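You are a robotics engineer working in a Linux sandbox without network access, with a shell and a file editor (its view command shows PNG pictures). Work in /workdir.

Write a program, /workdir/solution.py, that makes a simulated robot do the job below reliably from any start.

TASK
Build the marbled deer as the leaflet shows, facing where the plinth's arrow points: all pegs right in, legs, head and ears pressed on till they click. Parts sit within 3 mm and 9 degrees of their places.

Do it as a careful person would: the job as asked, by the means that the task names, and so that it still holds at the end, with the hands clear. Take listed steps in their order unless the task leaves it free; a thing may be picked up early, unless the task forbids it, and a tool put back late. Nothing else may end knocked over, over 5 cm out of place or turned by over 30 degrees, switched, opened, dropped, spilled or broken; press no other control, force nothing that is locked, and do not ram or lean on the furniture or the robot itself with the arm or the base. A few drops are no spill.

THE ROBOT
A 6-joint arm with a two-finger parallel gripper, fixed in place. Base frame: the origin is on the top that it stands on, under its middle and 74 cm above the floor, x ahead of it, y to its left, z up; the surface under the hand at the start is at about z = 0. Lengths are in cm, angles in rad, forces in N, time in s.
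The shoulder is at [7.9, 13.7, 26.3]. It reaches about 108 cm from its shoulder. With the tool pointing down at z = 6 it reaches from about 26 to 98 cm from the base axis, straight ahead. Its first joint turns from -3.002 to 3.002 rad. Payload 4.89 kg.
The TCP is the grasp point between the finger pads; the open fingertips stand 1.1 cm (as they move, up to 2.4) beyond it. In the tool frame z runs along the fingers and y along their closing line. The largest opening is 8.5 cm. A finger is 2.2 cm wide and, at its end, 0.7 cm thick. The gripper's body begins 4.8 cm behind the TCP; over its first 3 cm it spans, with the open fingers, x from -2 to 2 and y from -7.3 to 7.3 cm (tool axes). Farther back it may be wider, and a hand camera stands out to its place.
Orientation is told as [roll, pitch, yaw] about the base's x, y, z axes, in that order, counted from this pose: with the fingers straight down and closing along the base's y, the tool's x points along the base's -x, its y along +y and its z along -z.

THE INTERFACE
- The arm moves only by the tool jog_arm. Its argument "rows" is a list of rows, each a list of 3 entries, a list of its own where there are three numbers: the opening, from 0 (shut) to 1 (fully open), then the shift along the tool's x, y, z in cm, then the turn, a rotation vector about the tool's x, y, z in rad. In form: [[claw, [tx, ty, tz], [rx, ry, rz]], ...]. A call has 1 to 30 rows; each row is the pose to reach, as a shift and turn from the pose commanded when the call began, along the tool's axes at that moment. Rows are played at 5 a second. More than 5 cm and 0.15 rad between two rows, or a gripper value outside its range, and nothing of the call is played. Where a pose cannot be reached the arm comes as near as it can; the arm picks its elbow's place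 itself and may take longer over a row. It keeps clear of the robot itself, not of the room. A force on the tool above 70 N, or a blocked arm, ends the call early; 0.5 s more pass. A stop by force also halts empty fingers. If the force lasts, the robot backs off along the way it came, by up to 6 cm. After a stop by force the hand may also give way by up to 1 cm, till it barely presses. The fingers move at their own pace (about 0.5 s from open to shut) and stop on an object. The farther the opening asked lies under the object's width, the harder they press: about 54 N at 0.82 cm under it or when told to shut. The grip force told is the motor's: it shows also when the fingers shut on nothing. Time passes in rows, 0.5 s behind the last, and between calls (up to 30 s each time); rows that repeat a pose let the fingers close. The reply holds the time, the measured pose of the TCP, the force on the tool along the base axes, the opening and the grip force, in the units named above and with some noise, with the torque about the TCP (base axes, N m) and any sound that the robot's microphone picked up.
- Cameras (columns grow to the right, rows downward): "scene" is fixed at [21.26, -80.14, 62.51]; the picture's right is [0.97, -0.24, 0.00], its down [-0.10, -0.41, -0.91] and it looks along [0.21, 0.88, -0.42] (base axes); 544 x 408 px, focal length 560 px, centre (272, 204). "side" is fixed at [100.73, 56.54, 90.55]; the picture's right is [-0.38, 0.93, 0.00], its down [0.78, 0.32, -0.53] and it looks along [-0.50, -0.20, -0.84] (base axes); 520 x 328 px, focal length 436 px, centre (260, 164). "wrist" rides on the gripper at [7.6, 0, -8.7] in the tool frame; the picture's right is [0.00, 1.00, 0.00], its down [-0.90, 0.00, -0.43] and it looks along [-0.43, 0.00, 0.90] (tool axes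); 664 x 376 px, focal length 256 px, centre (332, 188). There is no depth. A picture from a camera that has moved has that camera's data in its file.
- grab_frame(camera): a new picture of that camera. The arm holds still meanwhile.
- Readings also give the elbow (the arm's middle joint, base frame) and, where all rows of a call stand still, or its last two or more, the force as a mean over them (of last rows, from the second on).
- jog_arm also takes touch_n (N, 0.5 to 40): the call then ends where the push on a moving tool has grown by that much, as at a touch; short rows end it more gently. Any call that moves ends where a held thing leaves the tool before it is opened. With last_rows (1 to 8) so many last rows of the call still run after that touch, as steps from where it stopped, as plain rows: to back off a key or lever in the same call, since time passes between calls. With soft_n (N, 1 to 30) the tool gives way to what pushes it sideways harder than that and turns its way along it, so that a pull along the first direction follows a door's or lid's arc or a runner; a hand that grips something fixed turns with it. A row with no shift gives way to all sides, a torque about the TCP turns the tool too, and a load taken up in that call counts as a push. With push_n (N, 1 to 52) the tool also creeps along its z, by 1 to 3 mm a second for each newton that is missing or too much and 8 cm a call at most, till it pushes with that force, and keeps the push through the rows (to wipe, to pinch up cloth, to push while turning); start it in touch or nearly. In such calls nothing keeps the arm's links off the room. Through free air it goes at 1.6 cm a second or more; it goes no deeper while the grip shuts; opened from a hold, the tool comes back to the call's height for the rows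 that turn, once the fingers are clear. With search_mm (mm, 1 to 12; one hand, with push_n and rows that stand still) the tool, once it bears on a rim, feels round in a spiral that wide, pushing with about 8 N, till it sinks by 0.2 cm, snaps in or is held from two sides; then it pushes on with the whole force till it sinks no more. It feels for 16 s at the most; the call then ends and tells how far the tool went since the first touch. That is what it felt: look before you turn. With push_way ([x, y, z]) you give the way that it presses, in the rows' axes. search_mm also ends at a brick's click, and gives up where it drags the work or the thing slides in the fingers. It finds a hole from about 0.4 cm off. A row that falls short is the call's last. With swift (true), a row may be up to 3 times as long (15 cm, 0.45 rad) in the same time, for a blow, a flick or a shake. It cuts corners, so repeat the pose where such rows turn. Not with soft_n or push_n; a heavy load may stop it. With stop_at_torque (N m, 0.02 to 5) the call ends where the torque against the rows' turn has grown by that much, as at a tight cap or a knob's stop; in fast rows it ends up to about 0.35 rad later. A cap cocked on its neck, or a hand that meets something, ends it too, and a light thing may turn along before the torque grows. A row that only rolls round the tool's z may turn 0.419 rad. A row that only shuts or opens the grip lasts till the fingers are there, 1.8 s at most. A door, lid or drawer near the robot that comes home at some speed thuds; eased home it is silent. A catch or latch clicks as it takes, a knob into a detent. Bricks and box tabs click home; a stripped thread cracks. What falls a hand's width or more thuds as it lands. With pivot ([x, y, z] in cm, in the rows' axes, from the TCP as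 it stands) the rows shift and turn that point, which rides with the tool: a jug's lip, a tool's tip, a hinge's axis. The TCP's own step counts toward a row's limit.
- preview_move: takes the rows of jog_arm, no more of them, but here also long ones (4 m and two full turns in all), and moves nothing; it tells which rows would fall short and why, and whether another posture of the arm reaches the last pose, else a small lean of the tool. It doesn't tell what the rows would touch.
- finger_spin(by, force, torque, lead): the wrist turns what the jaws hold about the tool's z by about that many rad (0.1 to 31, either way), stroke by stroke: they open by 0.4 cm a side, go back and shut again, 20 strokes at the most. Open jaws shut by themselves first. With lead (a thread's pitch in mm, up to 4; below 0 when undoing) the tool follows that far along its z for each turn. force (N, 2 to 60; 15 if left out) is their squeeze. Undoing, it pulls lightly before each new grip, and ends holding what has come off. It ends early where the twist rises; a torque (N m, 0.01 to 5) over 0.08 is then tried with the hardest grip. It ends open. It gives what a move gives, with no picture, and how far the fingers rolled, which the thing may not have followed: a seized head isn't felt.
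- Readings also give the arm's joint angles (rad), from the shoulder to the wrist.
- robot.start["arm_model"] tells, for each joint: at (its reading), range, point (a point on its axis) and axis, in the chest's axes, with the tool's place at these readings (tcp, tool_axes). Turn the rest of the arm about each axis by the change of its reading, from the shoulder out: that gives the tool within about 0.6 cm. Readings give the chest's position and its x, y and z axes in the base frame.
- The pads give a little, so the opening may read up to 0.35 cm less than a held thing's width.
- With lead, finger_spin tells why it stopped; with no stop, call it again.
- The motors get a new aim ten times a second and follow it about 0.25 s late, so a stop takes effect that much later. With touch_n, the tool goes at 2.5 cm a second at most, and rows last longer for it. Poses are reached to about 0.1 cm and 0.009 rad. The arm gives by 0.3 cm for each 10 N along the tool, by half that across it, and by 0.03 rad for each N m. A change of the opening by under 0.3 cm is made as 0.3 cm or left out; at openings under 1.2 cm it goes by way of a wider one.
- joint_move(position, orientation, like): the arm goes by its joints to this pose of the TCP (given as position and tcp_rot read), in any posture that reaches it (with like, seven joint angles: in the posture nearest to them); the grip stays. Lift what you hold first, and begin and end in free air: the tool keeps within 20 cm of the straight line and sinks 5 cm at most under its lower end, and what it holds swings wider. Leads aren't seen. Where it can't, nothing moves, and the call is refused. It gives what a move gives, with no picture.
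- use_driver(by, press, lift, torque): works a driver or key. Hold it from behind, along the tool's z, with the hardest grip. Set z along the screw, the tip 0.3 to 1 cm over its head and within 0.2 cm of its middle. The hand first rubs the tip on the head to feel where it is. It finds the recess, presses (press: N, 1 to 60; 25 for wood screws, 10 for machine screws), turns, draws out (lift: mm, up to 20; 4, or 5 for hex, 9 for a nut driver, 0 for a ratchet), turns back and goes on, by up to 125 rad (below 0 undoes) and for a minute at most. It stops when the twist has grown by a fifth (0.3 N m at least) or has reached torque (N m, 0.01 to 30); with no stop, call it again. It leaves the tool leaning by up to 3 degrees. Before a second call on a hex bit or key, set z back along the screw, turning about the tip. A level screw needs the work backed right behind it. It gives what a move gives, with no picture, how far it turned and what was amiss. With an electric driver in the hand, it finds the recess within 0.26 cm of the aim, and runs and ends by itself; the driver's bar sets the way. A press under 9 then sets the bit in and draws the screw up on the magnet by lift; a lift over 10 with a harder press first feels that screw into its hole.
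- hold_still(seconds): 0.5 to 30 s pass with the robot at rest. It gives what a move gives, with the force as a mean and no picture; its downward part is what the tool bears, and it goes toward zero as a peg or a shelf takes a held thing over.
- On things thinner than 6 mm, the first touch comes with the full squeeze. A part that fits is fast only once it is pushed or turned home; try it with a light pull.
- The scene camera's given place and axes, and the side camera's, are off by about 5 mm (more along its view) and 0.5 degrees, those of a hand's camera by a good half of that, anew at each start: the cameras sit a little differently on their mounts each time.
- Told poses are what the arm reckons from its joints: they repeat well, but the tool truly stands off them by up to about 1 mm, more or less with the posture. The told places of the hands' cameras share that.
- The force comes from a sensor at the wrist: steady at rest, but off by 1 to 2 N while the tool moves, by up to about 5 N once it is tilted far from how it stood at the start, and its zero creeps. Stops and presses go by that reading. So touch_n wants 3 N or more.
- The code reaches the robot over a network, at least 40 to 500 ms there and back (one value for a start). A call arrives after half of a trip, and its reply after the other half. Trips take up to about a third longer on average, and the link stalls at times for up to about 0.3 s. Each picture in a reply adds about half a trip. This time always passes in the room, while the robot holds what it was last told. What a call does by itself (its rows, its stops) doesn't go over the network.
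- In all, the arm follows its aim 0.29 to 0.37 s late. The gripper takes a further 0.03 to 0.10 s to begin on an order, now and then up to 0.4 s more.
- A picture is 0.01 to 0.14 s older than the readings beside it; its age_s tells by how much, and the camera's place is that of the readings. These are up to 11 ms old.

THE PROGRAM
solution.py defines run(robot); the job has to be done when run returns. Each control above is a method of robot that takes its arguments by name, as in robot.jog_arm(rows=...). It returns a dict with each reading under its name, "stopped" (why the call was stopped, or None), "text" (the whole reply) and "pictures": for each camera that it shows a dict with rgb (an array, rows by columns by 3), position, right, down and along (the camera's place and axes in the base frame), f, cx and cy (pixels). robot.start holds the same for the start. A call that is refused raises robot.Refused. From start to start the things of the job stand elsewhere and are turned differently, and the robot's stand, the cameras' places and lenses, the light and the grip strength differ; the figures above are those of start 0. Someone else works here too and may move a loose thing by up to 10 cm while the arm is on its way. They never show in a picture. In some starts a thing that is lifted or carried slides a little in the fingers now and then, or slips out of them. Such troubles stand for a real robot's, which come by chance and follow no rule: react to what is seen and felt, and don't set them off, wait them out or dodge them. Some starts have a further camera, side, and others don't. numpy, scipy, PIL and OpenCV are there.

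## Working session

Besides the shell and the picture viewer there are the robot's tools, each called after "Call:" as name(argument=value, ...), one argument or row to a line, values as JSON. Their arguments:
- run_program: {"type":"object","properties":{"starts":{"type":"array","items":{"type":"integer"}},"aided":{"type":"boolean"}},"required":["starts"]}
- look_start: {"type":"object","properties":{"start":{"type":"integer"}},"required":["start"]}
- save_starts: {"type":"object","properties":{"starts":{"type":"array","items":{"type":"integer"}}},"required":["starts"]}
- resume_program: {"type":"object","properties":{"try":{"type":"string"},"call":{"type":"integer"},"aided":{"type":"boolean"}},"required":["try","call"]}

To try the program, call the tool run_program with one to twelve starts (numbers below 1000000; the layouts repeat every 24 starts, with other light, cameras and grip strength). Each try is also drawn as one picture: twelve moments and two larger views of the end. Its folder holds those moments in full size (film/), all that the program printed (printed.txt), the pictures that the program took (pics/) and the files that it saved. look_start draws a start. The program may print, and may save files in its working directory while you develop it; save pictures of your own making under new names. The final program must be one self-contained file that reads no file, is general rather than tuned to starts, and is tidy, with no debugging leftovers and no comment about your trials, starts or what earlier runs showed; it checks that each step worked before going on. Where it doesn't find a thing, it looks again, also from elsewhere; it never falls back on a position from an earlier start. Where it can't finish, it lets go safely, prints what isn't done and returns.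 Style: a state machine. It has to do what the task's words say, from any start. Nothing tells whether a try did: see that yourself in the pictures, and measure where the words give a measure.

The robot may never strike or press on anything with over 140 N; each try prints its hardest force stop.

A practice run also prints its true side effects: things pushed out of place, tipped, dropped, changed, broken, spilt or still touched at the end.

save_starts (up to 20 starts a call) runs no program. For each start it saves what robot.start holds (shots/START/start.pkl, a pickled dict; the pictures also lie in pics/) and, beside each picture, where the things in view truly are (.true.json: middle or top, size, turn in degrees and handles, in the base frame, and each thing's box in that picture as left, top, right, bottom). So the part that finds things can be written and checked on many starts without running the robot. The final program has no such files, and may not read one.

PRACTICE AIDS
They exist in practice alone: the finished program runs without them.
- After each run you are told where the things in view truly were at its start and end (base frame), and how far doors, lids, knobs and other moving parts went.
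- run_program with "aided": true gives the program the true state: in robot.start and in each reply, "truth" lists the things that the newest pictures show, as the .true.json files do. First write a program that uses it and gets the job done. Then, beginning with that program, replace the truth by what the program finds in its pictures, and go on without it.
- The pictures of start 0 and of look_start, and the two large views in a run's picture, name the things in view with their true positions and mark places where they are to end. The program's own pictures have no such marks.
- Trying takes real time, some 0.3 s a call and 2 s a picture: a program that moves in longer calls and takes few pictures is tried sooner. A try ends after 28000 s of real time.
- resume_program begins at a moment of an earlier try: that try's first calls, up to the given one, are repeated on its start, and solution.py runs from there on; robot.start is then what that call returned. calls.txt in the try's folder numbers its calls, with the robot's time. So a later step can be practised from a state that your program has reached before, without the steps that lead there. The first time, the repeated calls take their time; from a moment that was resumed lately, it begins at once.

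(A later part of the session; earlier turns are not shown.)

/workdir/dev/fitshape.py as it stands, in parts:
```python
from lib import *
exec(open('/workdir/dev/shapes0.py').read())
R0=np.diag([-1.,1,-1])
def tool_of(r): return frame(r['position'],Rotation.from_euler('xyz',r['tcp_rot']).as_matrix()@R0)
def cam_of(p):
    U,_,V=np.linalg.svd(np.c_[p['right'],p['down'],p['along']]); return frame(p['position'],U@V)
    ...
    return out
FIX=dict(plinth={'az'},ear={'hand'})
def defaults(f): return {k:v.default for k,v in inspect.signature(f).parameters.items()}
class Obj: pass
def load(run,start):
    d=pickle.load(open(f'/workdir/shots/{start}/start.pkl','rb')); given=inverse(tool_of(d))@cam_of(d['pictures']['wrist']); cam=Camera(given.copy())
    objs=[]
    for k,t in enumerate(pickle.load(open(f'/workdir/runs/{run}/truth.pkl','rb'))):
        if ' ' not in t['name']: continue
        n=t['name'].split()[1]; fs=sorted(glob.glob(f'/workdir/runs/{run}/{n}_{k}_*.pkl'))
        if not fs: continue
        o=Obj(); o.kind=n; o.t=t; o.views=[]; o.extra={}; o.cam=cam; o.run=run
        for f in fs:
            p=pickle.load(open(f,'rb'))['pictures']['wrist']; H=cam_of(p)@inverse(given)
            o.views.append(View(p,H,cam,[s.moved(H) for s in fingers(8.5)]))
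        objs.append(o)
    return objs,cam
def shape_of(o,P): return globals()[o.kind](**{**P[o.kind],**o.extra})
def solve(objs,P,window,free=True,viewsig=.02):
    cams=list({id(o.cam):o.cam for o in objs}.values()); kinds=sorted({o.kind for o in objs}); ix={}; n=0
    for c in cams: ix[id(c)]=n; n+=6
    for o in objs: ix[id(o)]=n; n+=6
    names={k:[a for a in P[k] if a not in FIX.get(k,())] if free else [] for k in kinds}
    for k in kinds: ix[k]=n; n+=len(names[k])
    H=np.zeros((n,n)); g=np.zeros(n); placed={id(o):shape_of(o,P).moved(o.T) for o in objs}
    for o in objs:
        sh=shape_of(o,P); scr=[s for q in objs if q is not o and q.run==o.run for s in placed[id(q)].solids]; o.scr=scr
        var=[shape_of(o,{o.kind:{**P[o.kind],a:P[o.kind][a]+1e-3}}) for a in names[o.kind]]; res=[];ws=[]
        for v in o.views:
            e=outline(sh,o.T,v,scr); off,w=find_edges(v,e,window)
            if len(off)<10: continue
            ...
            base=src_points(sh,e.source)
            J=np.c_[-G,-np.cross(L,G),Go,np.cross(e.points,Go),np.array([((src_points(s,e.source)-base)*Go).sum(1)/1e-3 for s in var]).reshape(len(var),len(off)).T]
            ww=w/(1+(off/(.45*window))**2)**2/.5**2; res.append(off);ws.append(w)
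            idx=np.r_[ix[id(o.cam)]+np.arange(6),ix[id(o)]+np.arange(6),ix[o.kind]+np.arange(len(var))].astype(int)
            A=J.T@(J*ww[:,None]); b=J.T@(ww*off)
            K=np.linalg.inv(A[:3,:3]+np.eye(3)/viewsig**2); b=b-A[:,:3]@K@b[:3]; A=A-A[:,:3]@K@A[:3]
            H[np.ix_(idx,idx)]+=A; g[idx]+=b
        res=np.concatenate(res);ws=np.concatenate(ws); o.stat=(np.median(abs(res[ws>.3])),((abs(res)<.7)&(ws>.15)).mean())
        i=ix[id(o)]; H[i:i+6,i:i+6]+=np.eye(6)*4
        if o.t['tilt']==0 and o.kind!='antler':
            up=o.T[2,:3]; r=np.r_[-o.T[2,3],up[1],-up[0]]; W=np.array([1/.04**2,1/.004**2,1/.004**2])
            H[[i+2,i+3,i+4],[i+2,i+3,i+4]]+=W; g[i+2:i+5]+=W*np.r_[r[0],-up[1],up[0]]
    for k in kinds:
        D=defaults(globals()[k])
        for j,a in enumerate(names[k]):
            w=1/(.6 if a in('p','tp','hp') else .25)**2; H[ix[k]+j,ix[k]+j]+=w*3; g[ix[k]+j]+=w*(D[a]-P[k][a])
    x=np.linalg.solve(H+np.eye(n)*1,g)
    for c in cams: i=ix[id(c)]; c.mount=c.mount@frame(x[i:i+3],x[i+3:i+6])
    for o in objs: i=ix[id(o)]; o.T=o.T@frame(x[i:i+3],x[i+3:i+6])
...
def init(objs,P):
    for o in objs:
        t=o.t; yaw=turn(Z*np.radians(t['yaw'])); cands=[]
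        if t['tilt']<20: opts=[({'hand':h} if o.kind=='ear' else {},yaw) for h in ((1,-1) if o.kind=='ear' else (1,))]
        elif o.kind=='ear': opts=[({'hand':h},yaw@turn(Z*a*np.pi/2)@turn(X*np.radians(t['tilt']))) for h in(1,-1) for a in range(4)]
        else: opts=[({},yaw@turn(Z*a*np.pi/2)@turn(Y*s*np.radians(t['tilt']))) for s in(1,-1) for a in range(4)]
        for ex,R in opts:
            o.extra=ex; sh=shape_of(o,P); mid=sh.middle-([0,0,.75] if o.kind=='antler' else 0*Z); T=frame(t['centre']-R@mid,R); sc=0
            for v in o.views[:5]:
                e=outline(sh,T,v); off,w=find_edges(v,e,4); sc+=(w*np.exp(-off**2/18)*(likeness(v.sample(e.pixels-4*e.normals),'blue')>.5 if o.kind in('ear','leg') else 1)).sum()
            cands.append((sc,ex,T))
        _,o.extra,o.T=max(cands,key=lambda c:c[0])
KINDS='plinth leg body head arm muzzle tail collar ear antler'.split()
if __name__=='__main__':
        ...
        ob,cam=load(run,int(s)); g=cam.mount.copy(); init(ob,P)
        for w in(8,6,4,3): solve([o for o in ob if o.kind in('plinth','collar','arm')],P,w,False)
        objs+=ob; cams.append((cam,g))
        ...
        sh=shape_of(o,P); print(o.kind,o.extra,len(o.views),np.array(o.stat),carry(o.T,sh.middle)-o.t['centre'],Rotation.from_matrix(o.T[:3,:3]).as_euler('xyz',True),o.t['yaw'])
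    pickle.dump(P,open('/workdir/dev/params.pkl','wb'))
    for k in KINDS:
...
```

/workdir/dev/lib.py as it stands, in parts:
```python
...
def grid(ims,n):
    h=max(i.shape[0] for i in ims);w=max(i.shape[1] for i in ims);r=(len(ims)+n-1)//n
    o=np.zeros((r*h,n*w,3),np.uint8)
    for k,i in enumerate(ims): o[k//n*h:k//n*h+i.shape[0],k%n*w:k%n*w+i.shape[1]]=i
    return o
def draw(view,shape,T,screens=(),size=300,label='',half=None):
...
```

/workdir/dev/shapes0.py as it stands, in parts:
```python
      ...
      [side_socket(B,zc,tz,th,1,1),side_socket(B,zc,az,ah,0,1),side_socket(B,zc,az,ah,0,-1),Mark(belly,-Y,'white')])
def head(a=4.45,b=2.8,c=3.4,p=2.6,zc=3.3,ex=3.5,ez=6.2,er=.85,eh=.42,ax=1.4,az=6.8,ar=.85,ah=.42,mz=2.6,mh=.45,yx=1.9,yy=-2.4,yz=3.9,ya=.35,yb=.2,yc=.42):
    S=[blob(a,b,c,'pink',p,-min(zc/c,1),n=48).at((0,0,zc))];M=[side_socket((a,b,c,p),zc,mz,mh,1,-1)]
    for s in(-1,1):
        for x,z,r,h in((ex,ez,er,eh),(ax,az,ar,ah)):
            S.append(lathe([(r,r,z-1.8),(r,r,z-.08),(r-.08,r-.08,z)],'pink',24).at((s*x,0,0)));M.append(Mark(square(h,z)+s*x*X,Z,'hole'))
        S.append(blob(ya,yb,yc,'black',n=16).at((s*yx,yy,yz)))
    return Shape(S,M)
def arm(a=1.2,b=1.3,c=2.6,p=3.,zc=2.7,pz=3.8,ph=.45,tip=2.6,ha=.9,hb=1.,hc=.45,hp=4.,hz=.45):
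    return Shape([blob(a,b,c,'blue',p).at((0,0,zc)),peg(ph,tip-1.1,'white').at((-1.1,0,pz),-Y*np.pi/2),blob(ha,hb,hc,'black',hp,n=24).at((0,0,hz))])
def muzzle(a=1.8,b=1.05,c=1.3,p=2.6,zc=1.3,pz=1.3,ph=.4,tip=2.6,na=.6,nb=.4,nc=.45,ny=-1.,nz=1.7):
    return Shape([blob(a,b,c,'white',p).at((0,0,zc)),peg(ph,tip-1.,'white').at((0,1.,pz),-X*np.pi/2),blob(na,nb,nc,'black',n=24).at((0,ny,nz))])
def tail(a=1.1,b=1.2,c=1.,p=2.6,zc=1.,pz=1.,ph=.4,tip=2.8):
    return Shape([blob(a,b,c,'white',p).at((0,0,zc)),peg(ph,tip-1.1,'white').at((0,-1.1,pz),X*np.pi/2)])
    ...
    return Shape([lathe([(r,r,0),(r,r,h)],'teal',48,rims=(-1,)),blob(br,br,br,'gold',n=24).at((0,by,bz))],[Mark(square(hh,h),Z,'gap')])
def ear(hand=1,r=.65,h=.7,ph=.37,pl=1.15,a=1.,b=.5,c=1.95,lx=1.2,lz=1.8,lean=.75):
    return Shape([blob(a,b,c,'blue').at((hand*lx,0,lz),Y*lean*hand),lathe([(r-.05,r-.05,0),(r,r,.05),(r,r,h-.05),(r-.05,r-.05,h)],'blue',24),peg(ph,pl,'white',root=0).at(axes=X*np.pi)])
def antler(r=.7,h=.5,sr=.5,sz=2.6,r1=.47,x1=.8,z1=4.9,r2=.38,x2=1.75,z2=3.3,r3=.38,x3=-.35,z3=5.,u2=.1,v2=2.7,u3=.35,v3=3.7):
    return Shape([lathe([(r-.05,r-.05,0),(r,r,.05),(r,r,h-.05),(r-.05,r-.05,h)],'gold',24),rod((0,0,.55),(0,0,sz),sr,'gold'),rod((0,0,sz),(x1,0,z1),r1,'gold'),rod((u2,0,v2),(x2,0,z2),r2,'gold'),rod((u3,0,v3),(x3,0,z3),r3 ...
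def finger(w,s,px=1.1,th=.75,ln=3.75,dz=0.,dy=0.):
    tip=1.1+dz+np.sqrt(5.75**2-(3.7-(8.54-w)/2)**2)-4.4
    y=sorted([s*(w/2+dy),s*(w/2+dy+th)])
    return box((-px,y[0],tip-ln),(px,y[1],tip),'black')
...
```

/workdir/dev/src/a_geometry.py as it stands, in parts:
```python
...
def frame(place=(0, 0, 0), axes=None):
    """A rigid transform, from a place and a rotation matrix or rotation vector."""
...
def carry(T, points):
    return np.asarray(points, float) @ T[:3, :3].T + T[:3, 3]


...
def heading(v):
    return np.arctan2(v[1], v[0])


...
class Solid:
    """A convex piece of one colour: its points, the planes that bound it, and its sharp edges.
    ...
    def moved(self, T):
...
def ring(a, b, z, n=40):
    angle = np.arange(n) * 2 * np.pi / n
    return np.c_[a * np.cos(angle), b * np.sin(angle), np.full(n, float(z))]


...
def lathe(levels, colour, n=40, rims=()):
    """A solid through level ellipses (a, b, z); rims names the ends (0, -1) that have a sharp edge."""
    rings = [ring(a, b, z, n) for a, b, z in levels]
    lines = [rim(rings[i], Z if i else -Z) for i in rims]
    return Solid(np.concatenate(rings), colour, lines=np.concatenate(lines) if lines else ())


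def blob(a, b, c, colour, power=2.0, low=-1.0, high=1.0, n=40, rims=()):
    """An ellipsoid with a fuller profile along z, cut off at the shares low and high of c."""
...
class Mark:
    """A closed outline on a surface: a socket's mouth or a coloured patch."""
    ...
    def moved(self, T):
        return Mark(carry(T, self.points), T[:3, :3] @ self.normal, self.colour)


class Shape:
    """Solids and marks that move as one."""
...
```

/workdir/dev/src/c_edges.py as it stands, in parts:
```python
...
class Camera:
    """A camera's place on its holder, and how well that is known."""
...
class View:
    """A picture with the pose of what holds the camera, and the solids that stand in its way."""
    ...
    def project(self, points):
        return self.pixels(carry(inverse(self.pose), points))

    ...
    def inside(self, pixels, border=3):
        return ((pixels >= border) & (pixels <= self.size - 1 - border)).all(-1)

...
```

View /workdir/pics/o1.png

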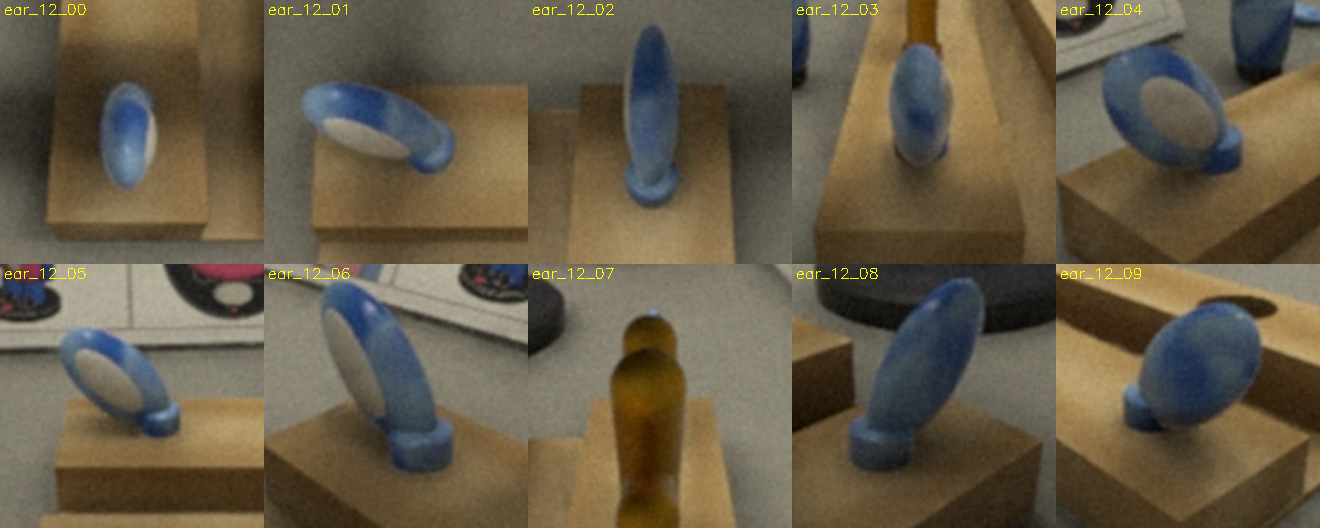

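View /workdir/pics/o2.png

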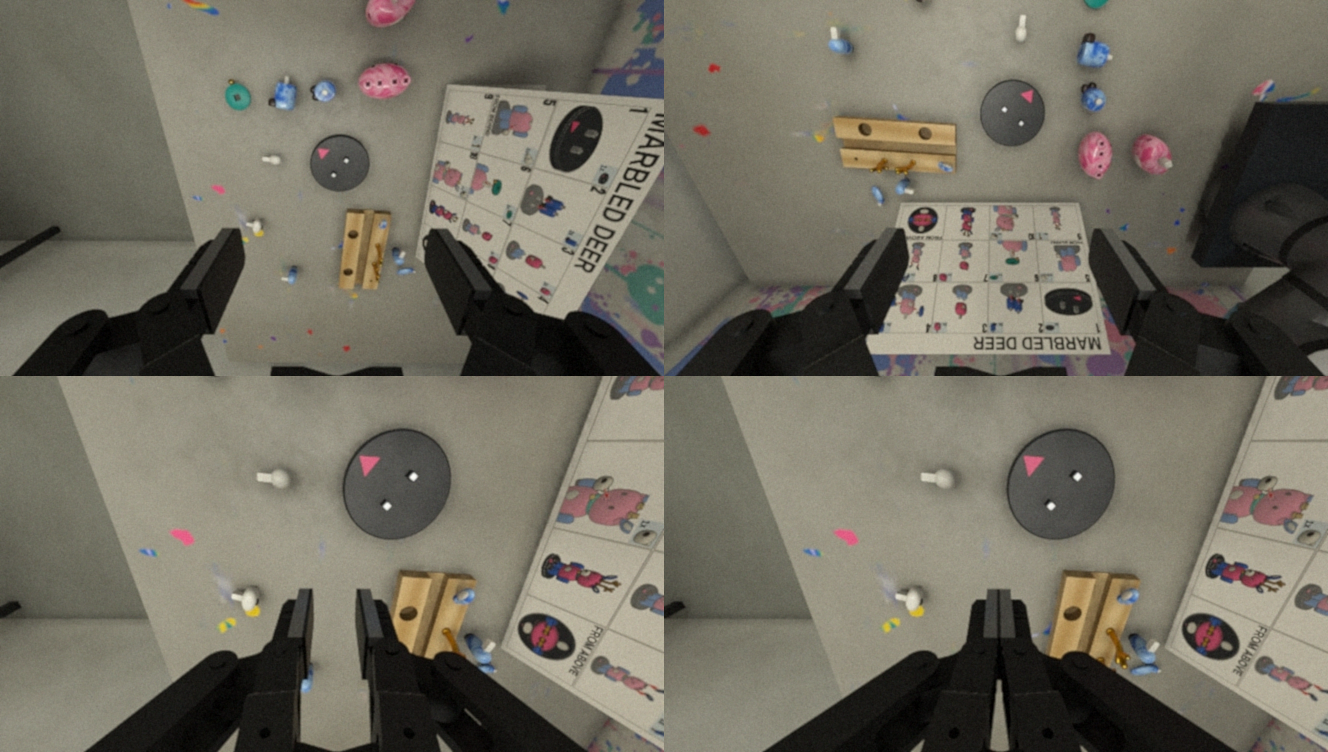

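```bash
cd /workdir/dev; python3 - <<'E'
import re
s=open('shapes0.py').read()
i=s.index('def ear(');j=s.index('def antler(')
s=s[:i]+'''def ear(hand=1,r=.66,h=.66,ph=.354,pl=1.12,a=1.05,b=.5,c=1.98,lx=1.19,lz=1.71,lean=.73,wa=.6,wb=.25,wc=1.3,wy=-.38,wz=0.,ma=.6,mc=1.25,my=-.38,mz=0.):
    L=frame((hand*lx,0,lz),Y*lean*hand); m=ring(ma,mc,0,16)
    return Shape([blob(a,b,c,'blue').moved(L),lathe([(r-.05,r-.05,0),(r,r,.05),(r,r,h-.05),(r-.05,r-.05,h)],'blue',24),peg(ph,pl,'white',root=0).at(axes=X*np.pi),blob(wa,wb,wc,'white',n=24).at((0,wy,wz)).moved(L)],
      [Mark(np.c_[m[:,0],my+0*m[:,0],m[:,1]+mz],-Y,'white').moved(L)])
'''+s[j:]
s+='''
def pads(w=8.5,th=.75,ln=3.75,dy=0.,px=1.1,dz=0.,dx=0.):
    S=[]
    for s in(-1,1):
        tip=1.1+dz+np.sqrt(5.75**2-(3.7-(8.54-w)/2)**2)-4.4; y0=s*(w/2+dy); y1=y0+s*th; f=finger(w,s,px,th,ln,dz,dy)
        S.append(Solid(f.points,'black',BOX_FACES,[[(px,y0,tip),(px,y0,tip-ln),X,-s*Y],[(px,y1,tip),(px,y1,tip-ln),X,X],[(px,y0,tip-ln),(px,y1,tip-ln),X,X]]).at((dx,0,0)))
    return Shape(S)
'''
open('shapes0.py','w').write(s)
s=open('fitshape.py').read()
s=s.replace("ear={'hand'})","ear={'hand'},pads={'w'})")
s=s.replace("    return objs,cam\n","""    for f in sorted(glob.glob(f'/workdir/runs/{run}/pads?.pkl'))[:5]+[None]:
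        q=pickle.load(open(f,'rb')) if f else d; w=(q['r'] if f else q)['width']
        o=Obj(); o.kind='pads'; o.t=dict(tilt=9,centre=0*Z,yaw=0); o.extra={'w':w}; o.cam=cam; o.run=f or start; o.T=np.eye(4)
        o.views=[View(q['pictures']['wrist'],np.eye(4),cam,[])]; objs.append(o)
    return objs,cam
""")
s=s.replace("H[i:i+6,i:i+6]+=np.eye(6)*4","H[i:i+6,i:i+6]+=np.eye(6)*(1e9 if o.kind=='pads' else 4)")
s=s.replace("W=np.array([1/.04**2,","W=np.array([1/.04**2*0+1,")
s=s.replace("        t=o.t; yaw","        if o.kind=='pads': continue\n        t=o.t; yaw")
s=s.replace("mid=sh.middle-([0,0,.75] if o.kind=='antler' else 0*Z)","mid=sh.middle-([0,0,.8] if o.kind=='antler' else 0*Z)")
s=s.replace("ear antler'.split()","ear antler pads'.split()").replace("('plinth','collar','arm')","('plinth','collar','arm','pads')")
s=s.replace("for o in objs:\n        sh=shape_of(o,P); print(","for o in objs:\n        sh=shape_of(o,P); o.kind=='pads' or print(")
open('fitshape.py','w').write(s)
E
time python3 fitshape.py 006_start4:4 007_start14:14; cd ../pics;  python3 -c "
import cv2,numpy as np
cv2.imwrite('o.png',np.vstack([cv2.imread(f'fit_{k}.png') for k in 'pads body ear muzzle'.split()]))"
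```

```text
mount [ 7.602 -0.064 -8.536] [-0.094  0.06   0.033 -0.003 -0.002  0.   ]
mount [ 7.403 -0.125 -8.327] [-0.123  0.061  0.331 -0.003 -0.002 -0.004]
plinth r=6.447, h=1.648, ch=0.372, px=2.084, ph=0.447, top=3.166, ay0=-5.904, ay1=-3.961, ax=1.334, az=0.020 [12.895 12.895  3.166]
leg a=1.796, b=2.002, c=2.804, p=4.188, zc=2.065, h=4.349, pr=0.503, top=5.727, ta=0.754, tb=0.991, tc=0.682, tp=5.020, tx=0.674, ty=-1.956, tz=0.634, sh=0.463 [3.592 4.949 5.775]
body a=4.088, b=2.793, c=3.974, p=2.760, zc=2.865, ph=0.601, top=9.103, tz=2.177, th=0.459, az=4.266, ah=0.458, bz=2.893, ba=1.501, bc=1.237, by=2.786 [8.172 5.585 9.103]
head a=4.482, b=2.885, c=3.488, p=2.798, zc=3.317, ex=3.186, ez=6.655, er=0.829, eh=0.365, ax=1.243, az=6.905, ar=0.833, ah=0.362, mz=2.600, mh=0.450, yx=1.881, yy=-2.529, yz=4.409, ya=0.365, yb=0.266, yc=0.499 [8.957 5.765 6.905]
arm a=1.141, b=1.281, c=2.448, p=2.968, zc=2.625, pz=3.804, ph=0.451, tip=2.646, ha=0.877, hb=1.040, hc=0.769, hp=3.318, hz=0.545 [3.787 2.562 5.297]
muzzle a=1.785, b=1.102, c=1.349, p=2.859, zc=1.290, pz=1.297, ph=0.452, tip=2.611, na=0.632, nb=0.372, nc=0.435, ny=-1.003, nz=1.688 [3.57  3.985 2.697]
tail a=1.100, b=1.262, c=1.079, p=2.301, zc=0.934, pz=1.046, ph=0.454, tip=2.755 [2.201 4.018 2.157]
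collar r=2.472, h=0.494, hh=0.623, br=0.568, by=-2.886, bz=0.350 [4.943 5.926 1.137]
ear hand=1.000, r=0.651, h=0.679, ph=0.355, pl=1.105, a=1.051, b=0.611, c=1.978, lx=1.185, lz=1.712, lean=0.728, wa=0.597, wb=0.222, wc=1.368, wy=-0.446, wz=0.104, ma=0.539, mc=1.275, my=-0.525, mz=0.260 [3.365 1.319 4.45 ]
antler r=0.686, h=0.105, sr=0.479, sz=2.570, r1=0.489, x1=1.201, z1=5.208, r2=0.405, x2=2.002, z2=3.708, r3=0.409, x3=-0.291, z3=5.207, u2=0.037, v2=2.943, u3=0.520, v3=3.797 [3.104 1.371 5.694]
pads w=8.500, th=0.667, ln=3.729, dy=0.036, px=1.089, dz=0.179, dx=-0.088 [2.178 9.906 3.729]
plinth {} 11 [0.203 0.916] [-0.013  0.016 -0.117] [ -0.034   0.077 113.794] 114.0
body {} 2 [0.164 0.97 ] [ 0.012  0.075 -0.077] [  0.014  -0.047 -28.158] -28.0
collar {} 12 [0.221 0.826] [-0.051  0.023 -0.169] [  0.076   0.09  146.992] 147.0
antler {} 10 [0.227 0.832] [0.036 0.178 0.797] [-0.024  0.051 80.879] 81.0
arm {} 3 [0.254 0.894] [-0.032  0.093 -0.26 ] [ 0.229  0.067 -1.696] -1.0
antler {} 8 [0.252 0.846] [-0.093 -0.083  0.794] [ -0.102  -0.241 -99.109] -99.0
arm {} 10 [0.306 0.843] [-0.026  0.039 -0.215] [ -0.018  -0.096 -38.779] -39.0
muzzle {} 10 [0.172 0.933] [ 0.013  0.043 -0.222] [-0.077  0.005 94.245] 94.0
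tail {} 6 [0.196 0.896] [ 0.03   0.014 -0.227] [  -0.031    0.051 -147.04 ] -147.0
leg {} 5 [0.193 0.92 ] [-0.036  0.027 -0.064] [-173.725  -85.657   83.509] 90.0
leg {} 3 [0.267 0.911] [-0.049  0.048 -0.064] [-175.645  -86.066 -140.21 ] -136.0
head {} 5 [0.158 0.898] [-0.065 -0.011 -0.193] [  0.023  -0.034 -94.317] -94.0
ear {'hand': -1} 8 [0.291 0.815] [-0.012 -0.051 -0.087] [ 84.983 -11.142   2.268] 3.0
ear {'hand': 1} 3 [0.189 0.946] [ 0.019  0.019 -0.084] [ 84.782  11.555 -42.162] -42.0
plinth {} 6 [0.269 0.815] [-0.036 -0.005 -0.118] [ -0.24   -0.097 -38.38 ] -39.0
body {} 2 [0.219 0.886] [ 0.015 -0.061 -0.054] [  0.134   0.102 119.894] 120.0
arm {} 2 [0.424 0.684] [ 0.019 -0.09  -0.104] [ -0.119   0.027 -16.655] -17.0
arm {} 4 [0.543 0.62 ] [ 0.016  0.011 -0.123] [-0.025 -0.023 83.196] 83.0
muzzle {} 7 [0.338 0.806] [-0.005  0.011 -0.171] [  0.079   0.009 163.797] 164.0
tail {} 8 [0.359 0.761] [-0.032 -0.043 -0.197] [ 0.073 -0.018 -5.81 ] -6.0
leg {} 6 [0.428 0.732] [-0.009 -0.016 -0.06 ] [-179.933  -86.02   168.998] 169.0
leg {} 5 [0.434 0.713] [ 0.002 -0.014 -0.153] [ 0.144  0.096 15.962] 16.0
head {} 5 [0.454 0.711] [-0.021 -0.005 -0.142] [  0.231  -0.128 -84.706] -85.0
ear {'hand': -1} 10 [0.397 0.526] [-0.046 -0.051 -0.007] [-0.059 -3.642 -4.292] -4.0
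ear {'hand': 1} 4 [0.288 0.861] [-0.001 -0.025 -0.043] [ 83.69   12.758 -22.388] -23.0
real	0m23.152s
user	0m22.610s
sys	0m0.624s
```

View /workdir/pics/o.png

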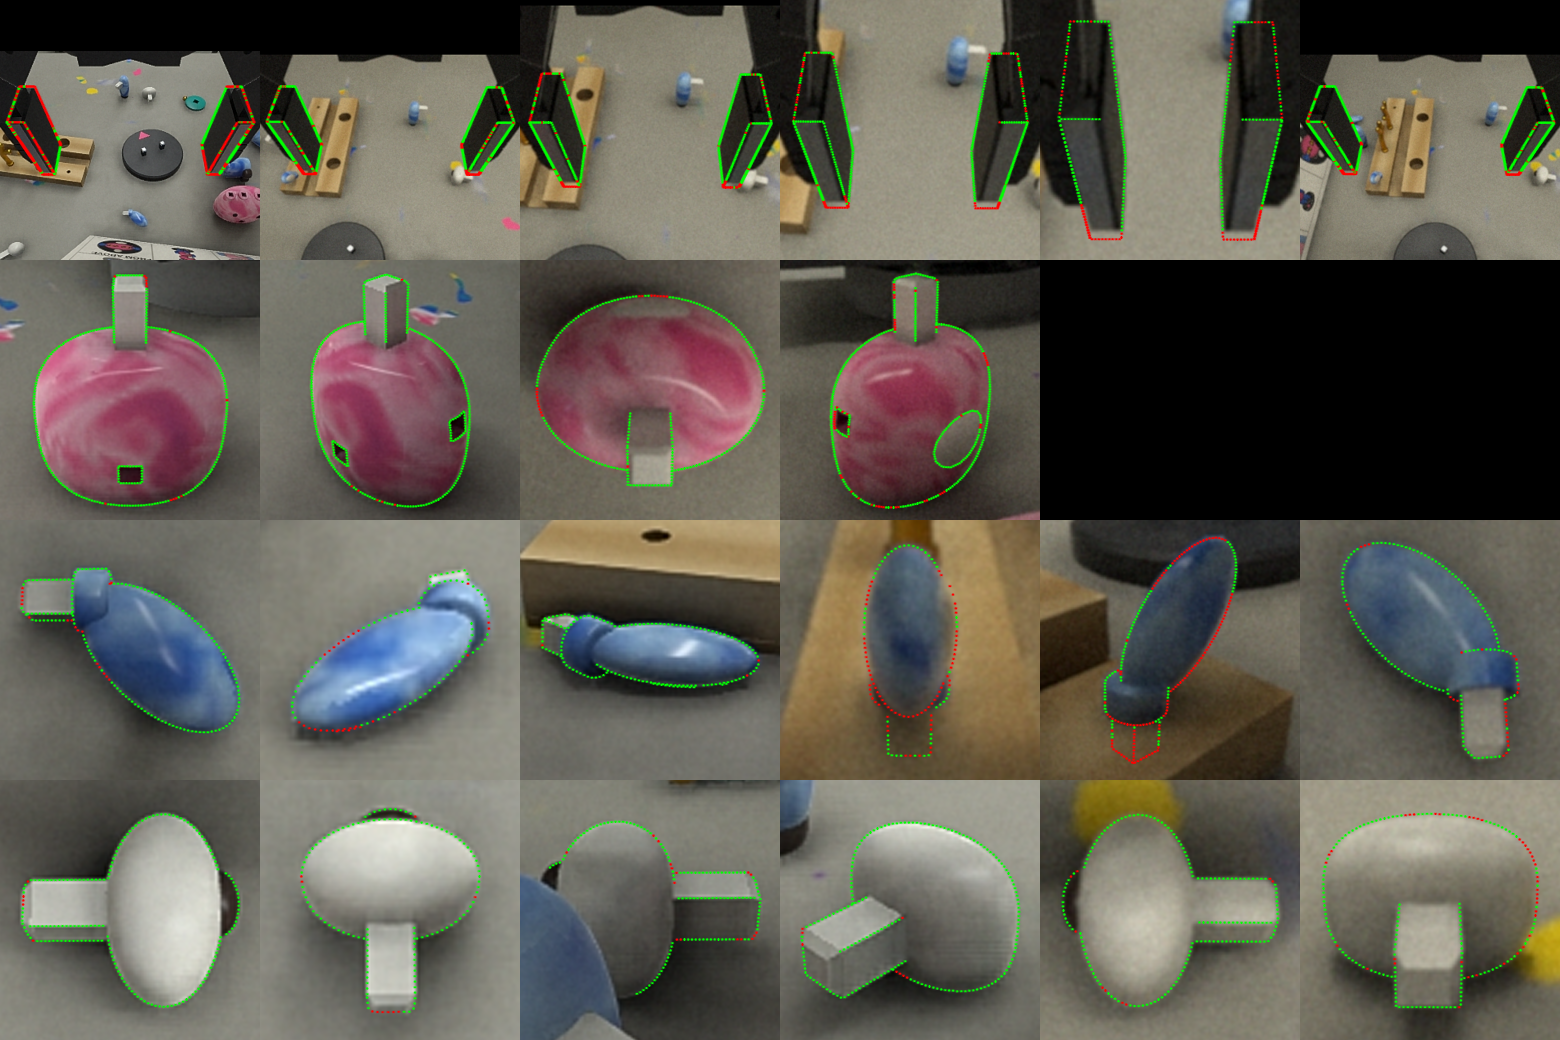

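```bash
cd /workdir/dev; cat >> shapes0.py <<'E'
def block(l=12.,f0=-5.25,f1=-1.1,b0=1.4,b1=5.25,hf=2.4,hb=2.4,ex=10.,ey=3.3,er=.45,bx=6.5,by=-3.2,br=1.35):
    S=[]
    for y0,y1,h in((f0,f1,hf),(b0,b1,hb)):
        q=np.array([[l,y0,h],[l,y1,h],[-l,y1,h],[-l,y0,h]])
        S.append(Solid(box((-l,y0,0),(l,y1,h),'wood').points,'wood',BOX_FACES,rim(q,Z)))
    return Shape(S,[Mark(ring(er,er,hb,16)+[s*ex,ey,0],Z,'hole') for s in(-1,1)]+[Mark(ring(br,br,hf,24)+[s*bx,by,0],Z,'hole') for s in(-1,1)])
E
python3 - <<'E'
s=open('fitshape.py').read()
s=s.replace("        if not fs: continue\n","        if n=='block': fs=sorted(glob.glob(f'/workdir/runs/{run}/antler_*0[0-3].pkl')+glob.glob(f'/workdir/runs/{run}/ear_1?_0[0-2].pkl')+glob.glob(f'/workdir/runs/{run}/pads?.pkl')+glob.glob(f'/workdir/runs/{run}/over?.pkl'))\n        if not fs: continue\n")
s=s.replace("ear antler pads'","ear antler block pads'")
open('fitshape.py','w').write(s)
s=open('shapes0.py').read()
s=s.replace("def antler(r=.7,h=.5,sr=.5,sz=2.6,r1=.47,x1=.8,z1=4.9,r2=.38,x2=1.75,z2=3.3,r3=.38,x3=-.35,z3=5.,u2=.1,v2=2.7,u3=.35,v3=3.7)","def antler(r=.69,h=.4,sr=.48,sz=2.45,r1=.49,x1=1.2,z1=5.05,r2=.405,x2=2.,z2=3.55,r3=.41,x3=-.29,z3=5.05,u2=.04,v2=2.8,u3=.52,v3=3.65)")
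s=s.replace("def pads(w=8.5,th=.75,ln=3.75,dy=0.,px=1.1,dz=0.,dx=0.)","def pads(w=8.5,th=.7,ln=3.5,dy=0.03,px=1.1,dz=-0.1,dx=0.)")
s=s.replace("return Shape([blob(a,b,c,'white',p).at((0,0,zc))","return Shape([blob(a,b,c,'white',p,-min(zc/c,1)).at((0,0,zc))")
s=s.replace("c=1.3,p=2.6,zc=1.3,pz=1.3,","c=1.35,p=2.86,zc=1.2,pz=1.2,").replace("nz=1.7","nz=1.6").replace("c=1.,p=2.6,zc=1.,pz=1.,","c=1.1,p=2.4,zc=.85,pz=1.,")
s=s.replace("blob(ha,hb,hc,'black',hp,n=24).at((0,0,hz))","blob(ha,hb,hc,'black',hp,-min(hz/hc,1),n=24).at((0,0,hz))").replace("hc=.45,hp=4.,hz=.45","hc=.75,hp=3.3,hz=.5")
s=s.replace("c=3.4,p=2.6,zc=3.3,ex=3.5,ez=6.2","c=3.45,p=2.8,zc=3.15,ex=3.2,ez=6.5").replace("ax=1.4,az=6.8","ax=1.25,az=6.75").replace("yz=3.9","yz=4.25")
open('shapes0.py','w').write(s)
s=open('fitshape.py').read()
s=s.replace("W=np.array([1/.04**2*0+1,","W=np.array([1/.01**2,").replace("r=np.r_[-o.T[2,3],","r=np.r_[-.07-o.T[2,3],").replace("[0,0,.8] if","[0,0,.75] if")
open('fitshape.py','w').write(s)
E
python3 fitshape.py 006_start4:4 007_start14:14 | grep -v "{} "; cat > t.py <<'E'
from fitshape import *
E
cd ../pics;  python3 -c "
import cv2,numpy as np
cv2.imwrite('o.png',np.vstack([cv2.imread(f'fit_{k}.png') for k in 'pads block ear'.split()]))"
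```

```text
mount [ 7.615 -0.059 -8.643] [-0.089  0.094 -0.069 -0.    -0.003  0.001]
mount [ 7.436 -0.11  -8.395] [-0.108  0.06   0.256 -0.002 -0.002 -0.003]
plinth r=6.484, h=1.637, ch=0.382, px=2.094, ph=0.449, top=3.199, ay0=-5.933, ay1=-3.981, ax=1.341, az=0.020 [12.969 12.969  3.199]
leg a=1.806, b=2.013, c=2.803, p=4.241, zc=2.070, h=4.372, pr=0.504, top=5.759, ta=0.759, tb=0.997, tc=0.701, tp=4.716, tx=0.680, ty=-1.960, tz=0.646, sh=0.464 [3.612 4.97  5.813]
body a=4.112, b=2.808, c=4.003, p=2.756, zc=2.881, ph=0.607, top=9.154, tz=2.190, th=0.462, az=4.292, ah=0.457, bz=2.909, ba=1.510, bc=1.243, by=2.801 [8.222 5.614 9.154]
head a=4.506, b=2.904, c=3.523, p=2.770, zc=3.158, ex=3.202, ez=6.515, er=0.834, eh=0.365, ax=1.247, az=6.767, ar=0.836, ah=0.362, mz=2.600, mh=0.450, yx=1.879, yy=-2.523, yz=4.282, ya=0.379, yb=0.295, yc=0.487 [9.004 5.802 6.767]
arm a=1.151, b=1.293, c=2.470, p=2.972, zc=2.783, pz=3.973, ph=0.456, tip=2.656, ha=0.885, hb=1.051, hc=0.776, hp=3.132, hz=0.664 [3.806 2.586 5.253]
muzzle a=1.796, b=1.110, c=1.356, p=2.872, zc=1.164, pz=1.170, ph=0.456, tip=2.632, na=0.634, nb=0.372, nc=0.441, ny=-1.012, nz=1.567 [3.588 4.015 2.52 ]
tail a=1.104, b=1.259, c=1.160, p=2.465, zc=0.781, pz=0.973, ph=0.458, tip=2.740 [2.207 3.999 1.94 ]
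collar r=2.488, h=0.621, hh=0.626, br=0.583, by=-2.906, bz=0.458 [4.976 5.977 1.166]
ear hand=1.000, r=0.655, h=0.683, ph=0.357, pl=1.113, a=1.058, b=0.617, c=1.991, lx=1.192, lz=1.722, lean=0.728, wa=0.615, wb=0.233, wc=1.353, wy=-0.440, wz=0.118, ma=0.538, mc=1.287, my=-0.516, mz=0.251 [3.386 1.328 4.478]
antler r=0.687, h=0.097, sr=0.483, sz=2.588, r1=0.492, x1=1.215, z1=5.252, r2=0.408, x2=2.016, z2=3.738, r3=0.412, x3=-0.287, z3=5.251, u2=0.046, v2=2.975, u3=0.603, v3=3.698 [3.12  1.374 5.741]
block l=11.989, f0=-5.181, f1=-1.191, b0=1.313, b1=5.318, hf=2.341, hb=1.942, ex=9.992, ey=3.331, er=0.469, bx=6.000, by=-3.190, br=1.372 [23.978 10.5    2.341]
pads w=8.500, th=0.664, ln=3.730, dy=0.036, px=1.088, dz=0.115, dx=-0.047 [2.176 9.901 3.73 ]
ear {'hand': -1} 8 [0.254 0.815] [-0.012 -0.053 -0.084] [ 84.955 -11.234   2.241] 3.0
ear {'hand': 1} 3 [0.205 0.956] [ 0.023  0.017 -0.088] [ 84.634  11.659 -42.277] -42.0
ear {'hand': -1} 10 [0.412 0.585] [-0.046 -0.05  -0.02 ] [ 0.037 -3.581 -4.553] -4.0
ear {'hand': 1} 4 [0.299 0.86 ] [-0.    -0.026 -0.065] [ 83.584  12.874 -22.507] -23.0
```

View /workdir/pics/o.png

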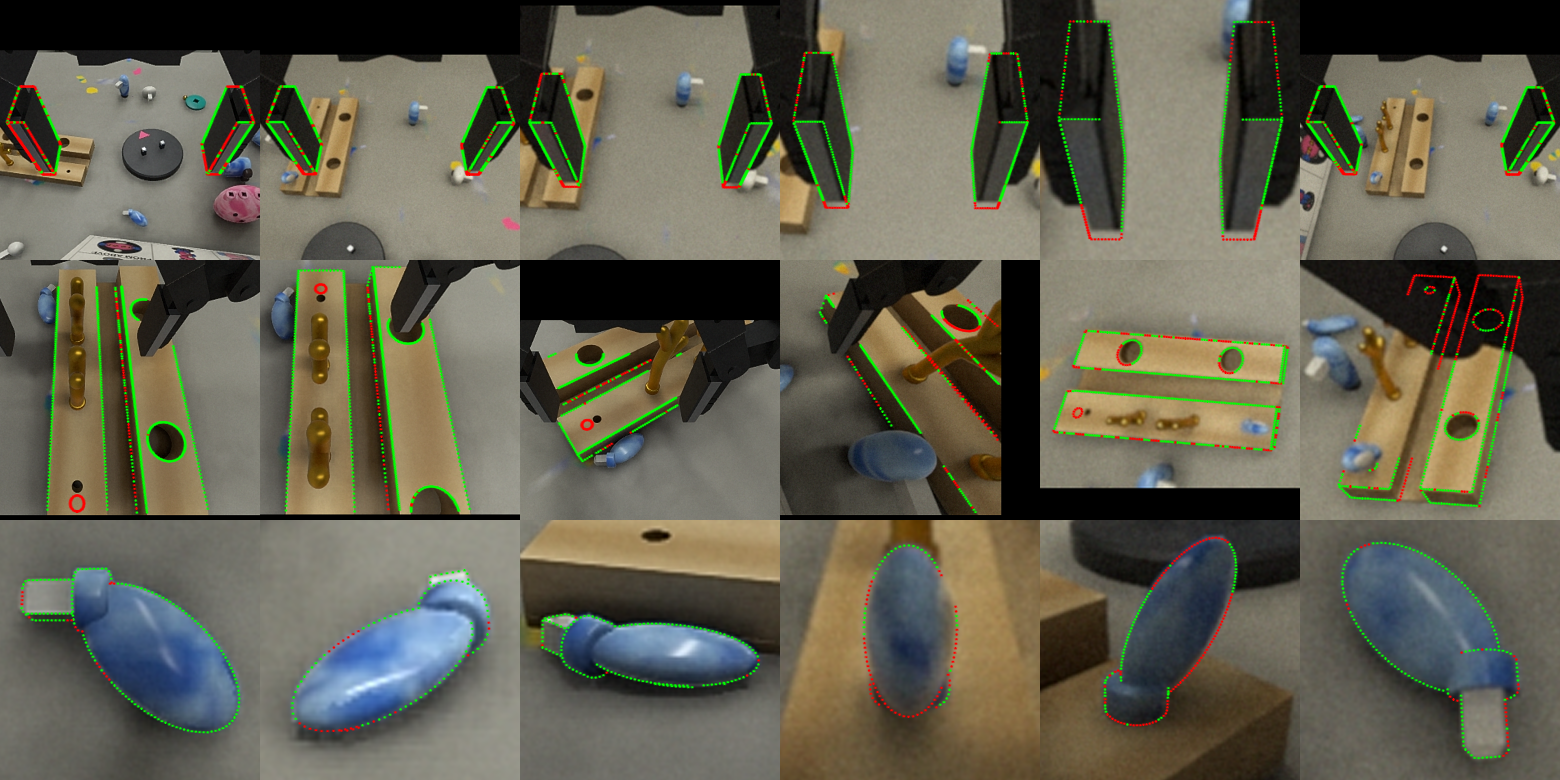

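```bash
cd /workdir/dev; python3 - <<'E'
s=open('shapes0.py').read()
s=s.replace("def antler(r=.69,h=.4,sr=.48,sz=2.45,r1=.49,x1=1.2,z1=5.05,r2=.405,x2=2.,z2=3.55,r3=.41,x3=-.29,z3=5.05,u2=.04,v2=2.8,u3=.52,v3=3.65)","def antler(r=.69,h=.45,sr=.48,sz=2.75,r1=.49,x1=1.2,z1=5.35,r2=.405,x2=2.,z2=3.85,r3=.41,x3=-.29,z3=5.35,u2=.04,v2=3.1,u3=.52,v3=3.95)")
s=s.replace("hb=2.4,ex=10.,ey=3.3,er=.45,bx=6.5","hb=2.0,ex=9.,ey=3.3,er=.38,bx=6.")
s=s.replace("def pads(w=8.5,th=.7,ln=3.5,dy=0.03,px=1.1,dz=-0.1,dx=0.)","def pads(w=8.5,th=.67,ln=3.73,dy=0.036,px=1.09,dz=0.1,dx=0.,cx=.4,cz=.45)")
s=s.replace("S.append(Solid(f.points,'black',BOX_FACES,[[(px,y0,tip),(px,y0,tip-ln),X,-s*Y],[(px,y1,tip),(px,y1,tip-ln),X,X]","S.append(Solid([[u*x,y,z] for u in(-1,1) for y in(y0,y1) for x,z in((px,tip-ln),(px,tip-cz),(px-cx*.3,tip-cz*.3),(px-cx,tip))],'black',BOX_FACES,[[(px,y0,tip-cz),(px,y0,tip-ln),X,-s*Y],[(px,y1,tip-cz),(px,y1,tip-ln),X,X]")
s=s.replace("ma=.6,mc=1.25,my=-.38,mz=0.):\n    L=frame((hand*lx,0,lz),Y*lean*hand)","ma=.6,mc=1.25,my=-.38,mz=0.,ly=0.,tw=0.,nod=0.,p=2.):\n    L=frame((hand*lx,ly,lz),Y*lean*hand)@frame(axes=Z*tw*hand+X*nod)").replace("blob(a,b,c,'blue').moved(L)","blob(a,b,c,'blue',p).moved(L)")
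open('shapes0.py','w').write(s)
s=open('fitshape.py').read()
s=s.replace("[0,0,.75] if","[0,0,.6] if")
s=s.replace("    pickle.dump(P,","    pickle.dump((objs,P),open('/workdir/dev/objs.pkl','wb'))\n    pickle.dump(P,")
open('fitshape.py','w').write(s)
E
python3 fitshape.py 006_start4:4 007_start14:14 | grep -E "^(mount|ear|antler|pads|block)"; cat > t.py <<'E'
from fitshape import *
objs,P=pickle.load(open('objs.pkl','rb'))
ims=[draw(v,shape_of(o,P),o.T,o.scr,300) for o in objs if o.kind=='ear' for v in o.views]
cv2.imwrite('../pics/o.png',grid([ims[i] for i in (1,2,3,5,6,7,11,12,13,16)],5))
E
python3 t.py
```

```text
mount [ 7.613 -0.06  -8.639] [-0.09   0.094 -0.065 -0.    -0.003  0.   ]
mount [ 7.433 -0.11  -8.389] [-0.108  0.06   0.263 -0.002 -0.002 -0.003]
ear hand=1.000, r=0.652, h=0.682, ph=0.357, pl=1.121, a=1.057, b=0.614, c=1.991, lx=1.202, lz=1.710, lean=0.733, wa=0.591, wb=0.220, wc=1.347, wy=-0.454, wz=0.128, ma=0.535, mc=1.279, my=-0.514, mz=0.254, ly=-0.037, tw=0.012, nod=0.013, p=2.006 [3.399 1.364 4.471]
antler r=0.673, h=0.510, sr=0.482, sz=2.973, r1=0.492, x1=1.217, z1=5.640, r2=0.409, x2=2.018, z2=4.126, r3=0.412, x3=-0.283, z3=5.642, u2=0.051, v2=3.368, u3=0.643, v3=4.020 [3.118 1.346 6.129]
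block l=11.988, f0=-5.180, f1=-1.189, b0=1.315, b1=5.320, hf=2.338, hb=1.941, ex=9.002, ey=3.321, er=0.380, bx=6.000, by=-3.188, br=1.372 [23.976 10.5    2.338]
pads w=8.500, th=0.664, ln=3.729, dy=0.034, px=1.092, dz=0.122, dx=-0.043, cx=0.399, cz=0.560 [2.183 9.896 3.729]
antler {} 10 [0.179 0.9  ] [0.04  0.183 0.609] [-0.025 -0.092 80.95 ] 81.0
antler {} 8 [0.205 0.905] [-0.092 -0.086  0.606] [ -0.043  -0.323 -99.169] -99.0
ear {'hand': -1} 8 [0.231 0.818] [-0.017 -0.052 -0.081] [ 84.189 -10.804   2.503] 3.0
ear {'hand': 1} 3 [0.188 0.938] [ 0.027  0.017 -0.085] [ 83.821  11.329 -42.57 ] -42.0
block {} 14 [0.179 0.894] [-0.008 -0.033 -0.103] [-0.027  0.073 80.796] 81.0
ear {'hand': -1} 10 [0.409 0.586] [-0.051 -0.054 -0.021] [-1.319 -3.166 -4.557] -4.0
ear {'hand': 1} 4 [0.299 0.864] [ 0.003 -0.026 -0.064] [ 82.638  12.711 -22.764] -23.0
block {} 16 [0.324 0.7  ] [ 0.05  -0.012 -0.099] [-0.12  -0.052 -3.96 ] -4.0
```

View /workdir/pics/o.png

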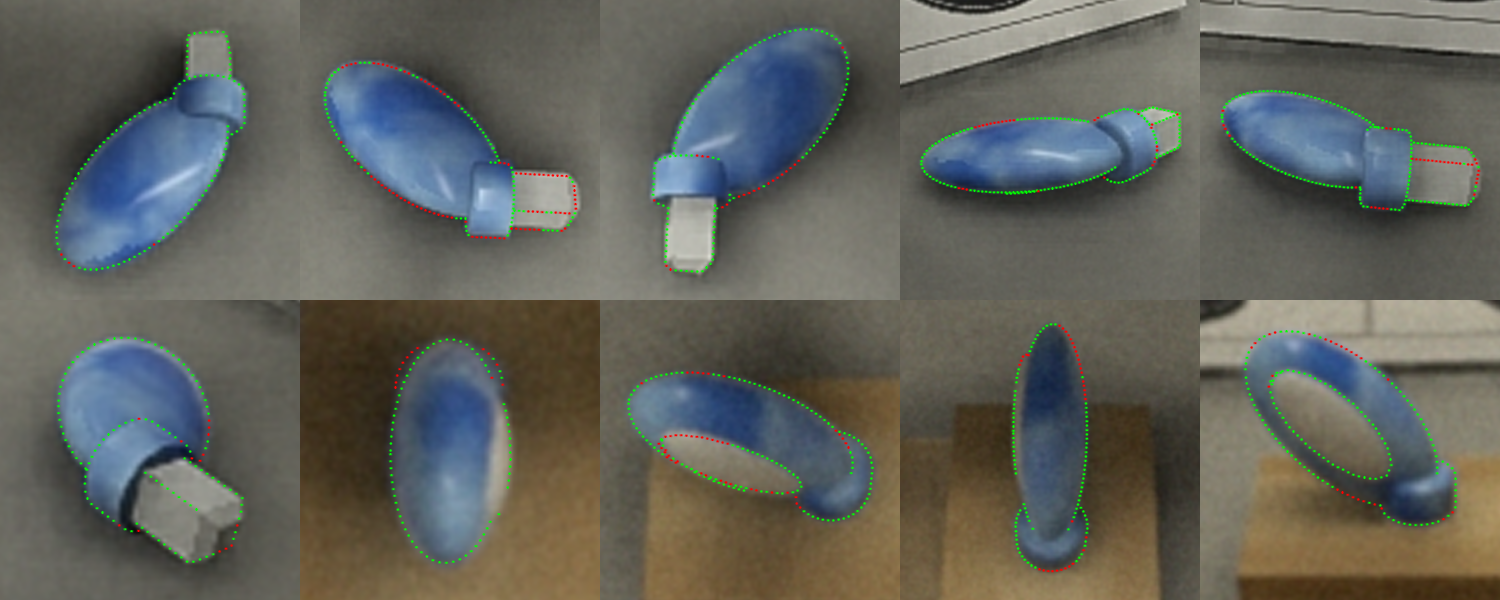

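```bash
cd /workdir/dev; cat > t.py <<'E'
from fitshape import *
ims=[]
for s in range(28):
    d=pickle.load(open(f'../shots/{s}/start.pkl','rb')); H=tool_of(d)
    for c in('scene','side'):
        p=d['pictures'][c]; v=View(p,cam_of(p),Camera(np.eye(4)))
        q=v.project(carry(H,[[0,0,2],[0,0,-22]]))
        if not v.inside(q,10).all(): continue
        dist=np.linalg.norm(p['position']-H[:3,3]); m=q.mean(0); h=v.f/dist*16; k=380/(2*h)
        M=np.array([[k,0,190-k*m[0]],[0,k,190-k*m[1]]]); im=cv2.warpAffine(p['rgb'][:,:,::-1].copy(),M,(380,380),flags=cv2.INTER_CUBIC)
        im=(255*(im/255.)**.6).astype(np.uint8)
        for P,col in(([7.6,0,-8.6],(0,0,255)),([0,0,0],(0,255,0)),([0,0,-10],(255,0,0)),([0,0,-20],(255,0,0)),([-7.6,0,-8.6],(0,255,255))):
            u=v.project(carry(H,[P]))[0]@M[:,:2].T+M[:,2]; cv2.circle(im,tuple(u.astype(int)),2,col,-1)
        e=H[:3,:3].T@(p['position']-H[:3,3]); cv2.putText(im,f'{s} az{np.degrees(heading(e)):.0f} el{np.degrees(np.arcsin(-e[2]/dist)):.0f}',(3,14),0,.5,(0,0,255),1)
        ims.append((v.f/dist,im))
ims.sort(key=lambda a:-a[0]); cv2.imwrite('../pics/o.png',grid([i[1] for i in ims[:8]],4))
E
python3 t.py
```

```text
(no output)
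```

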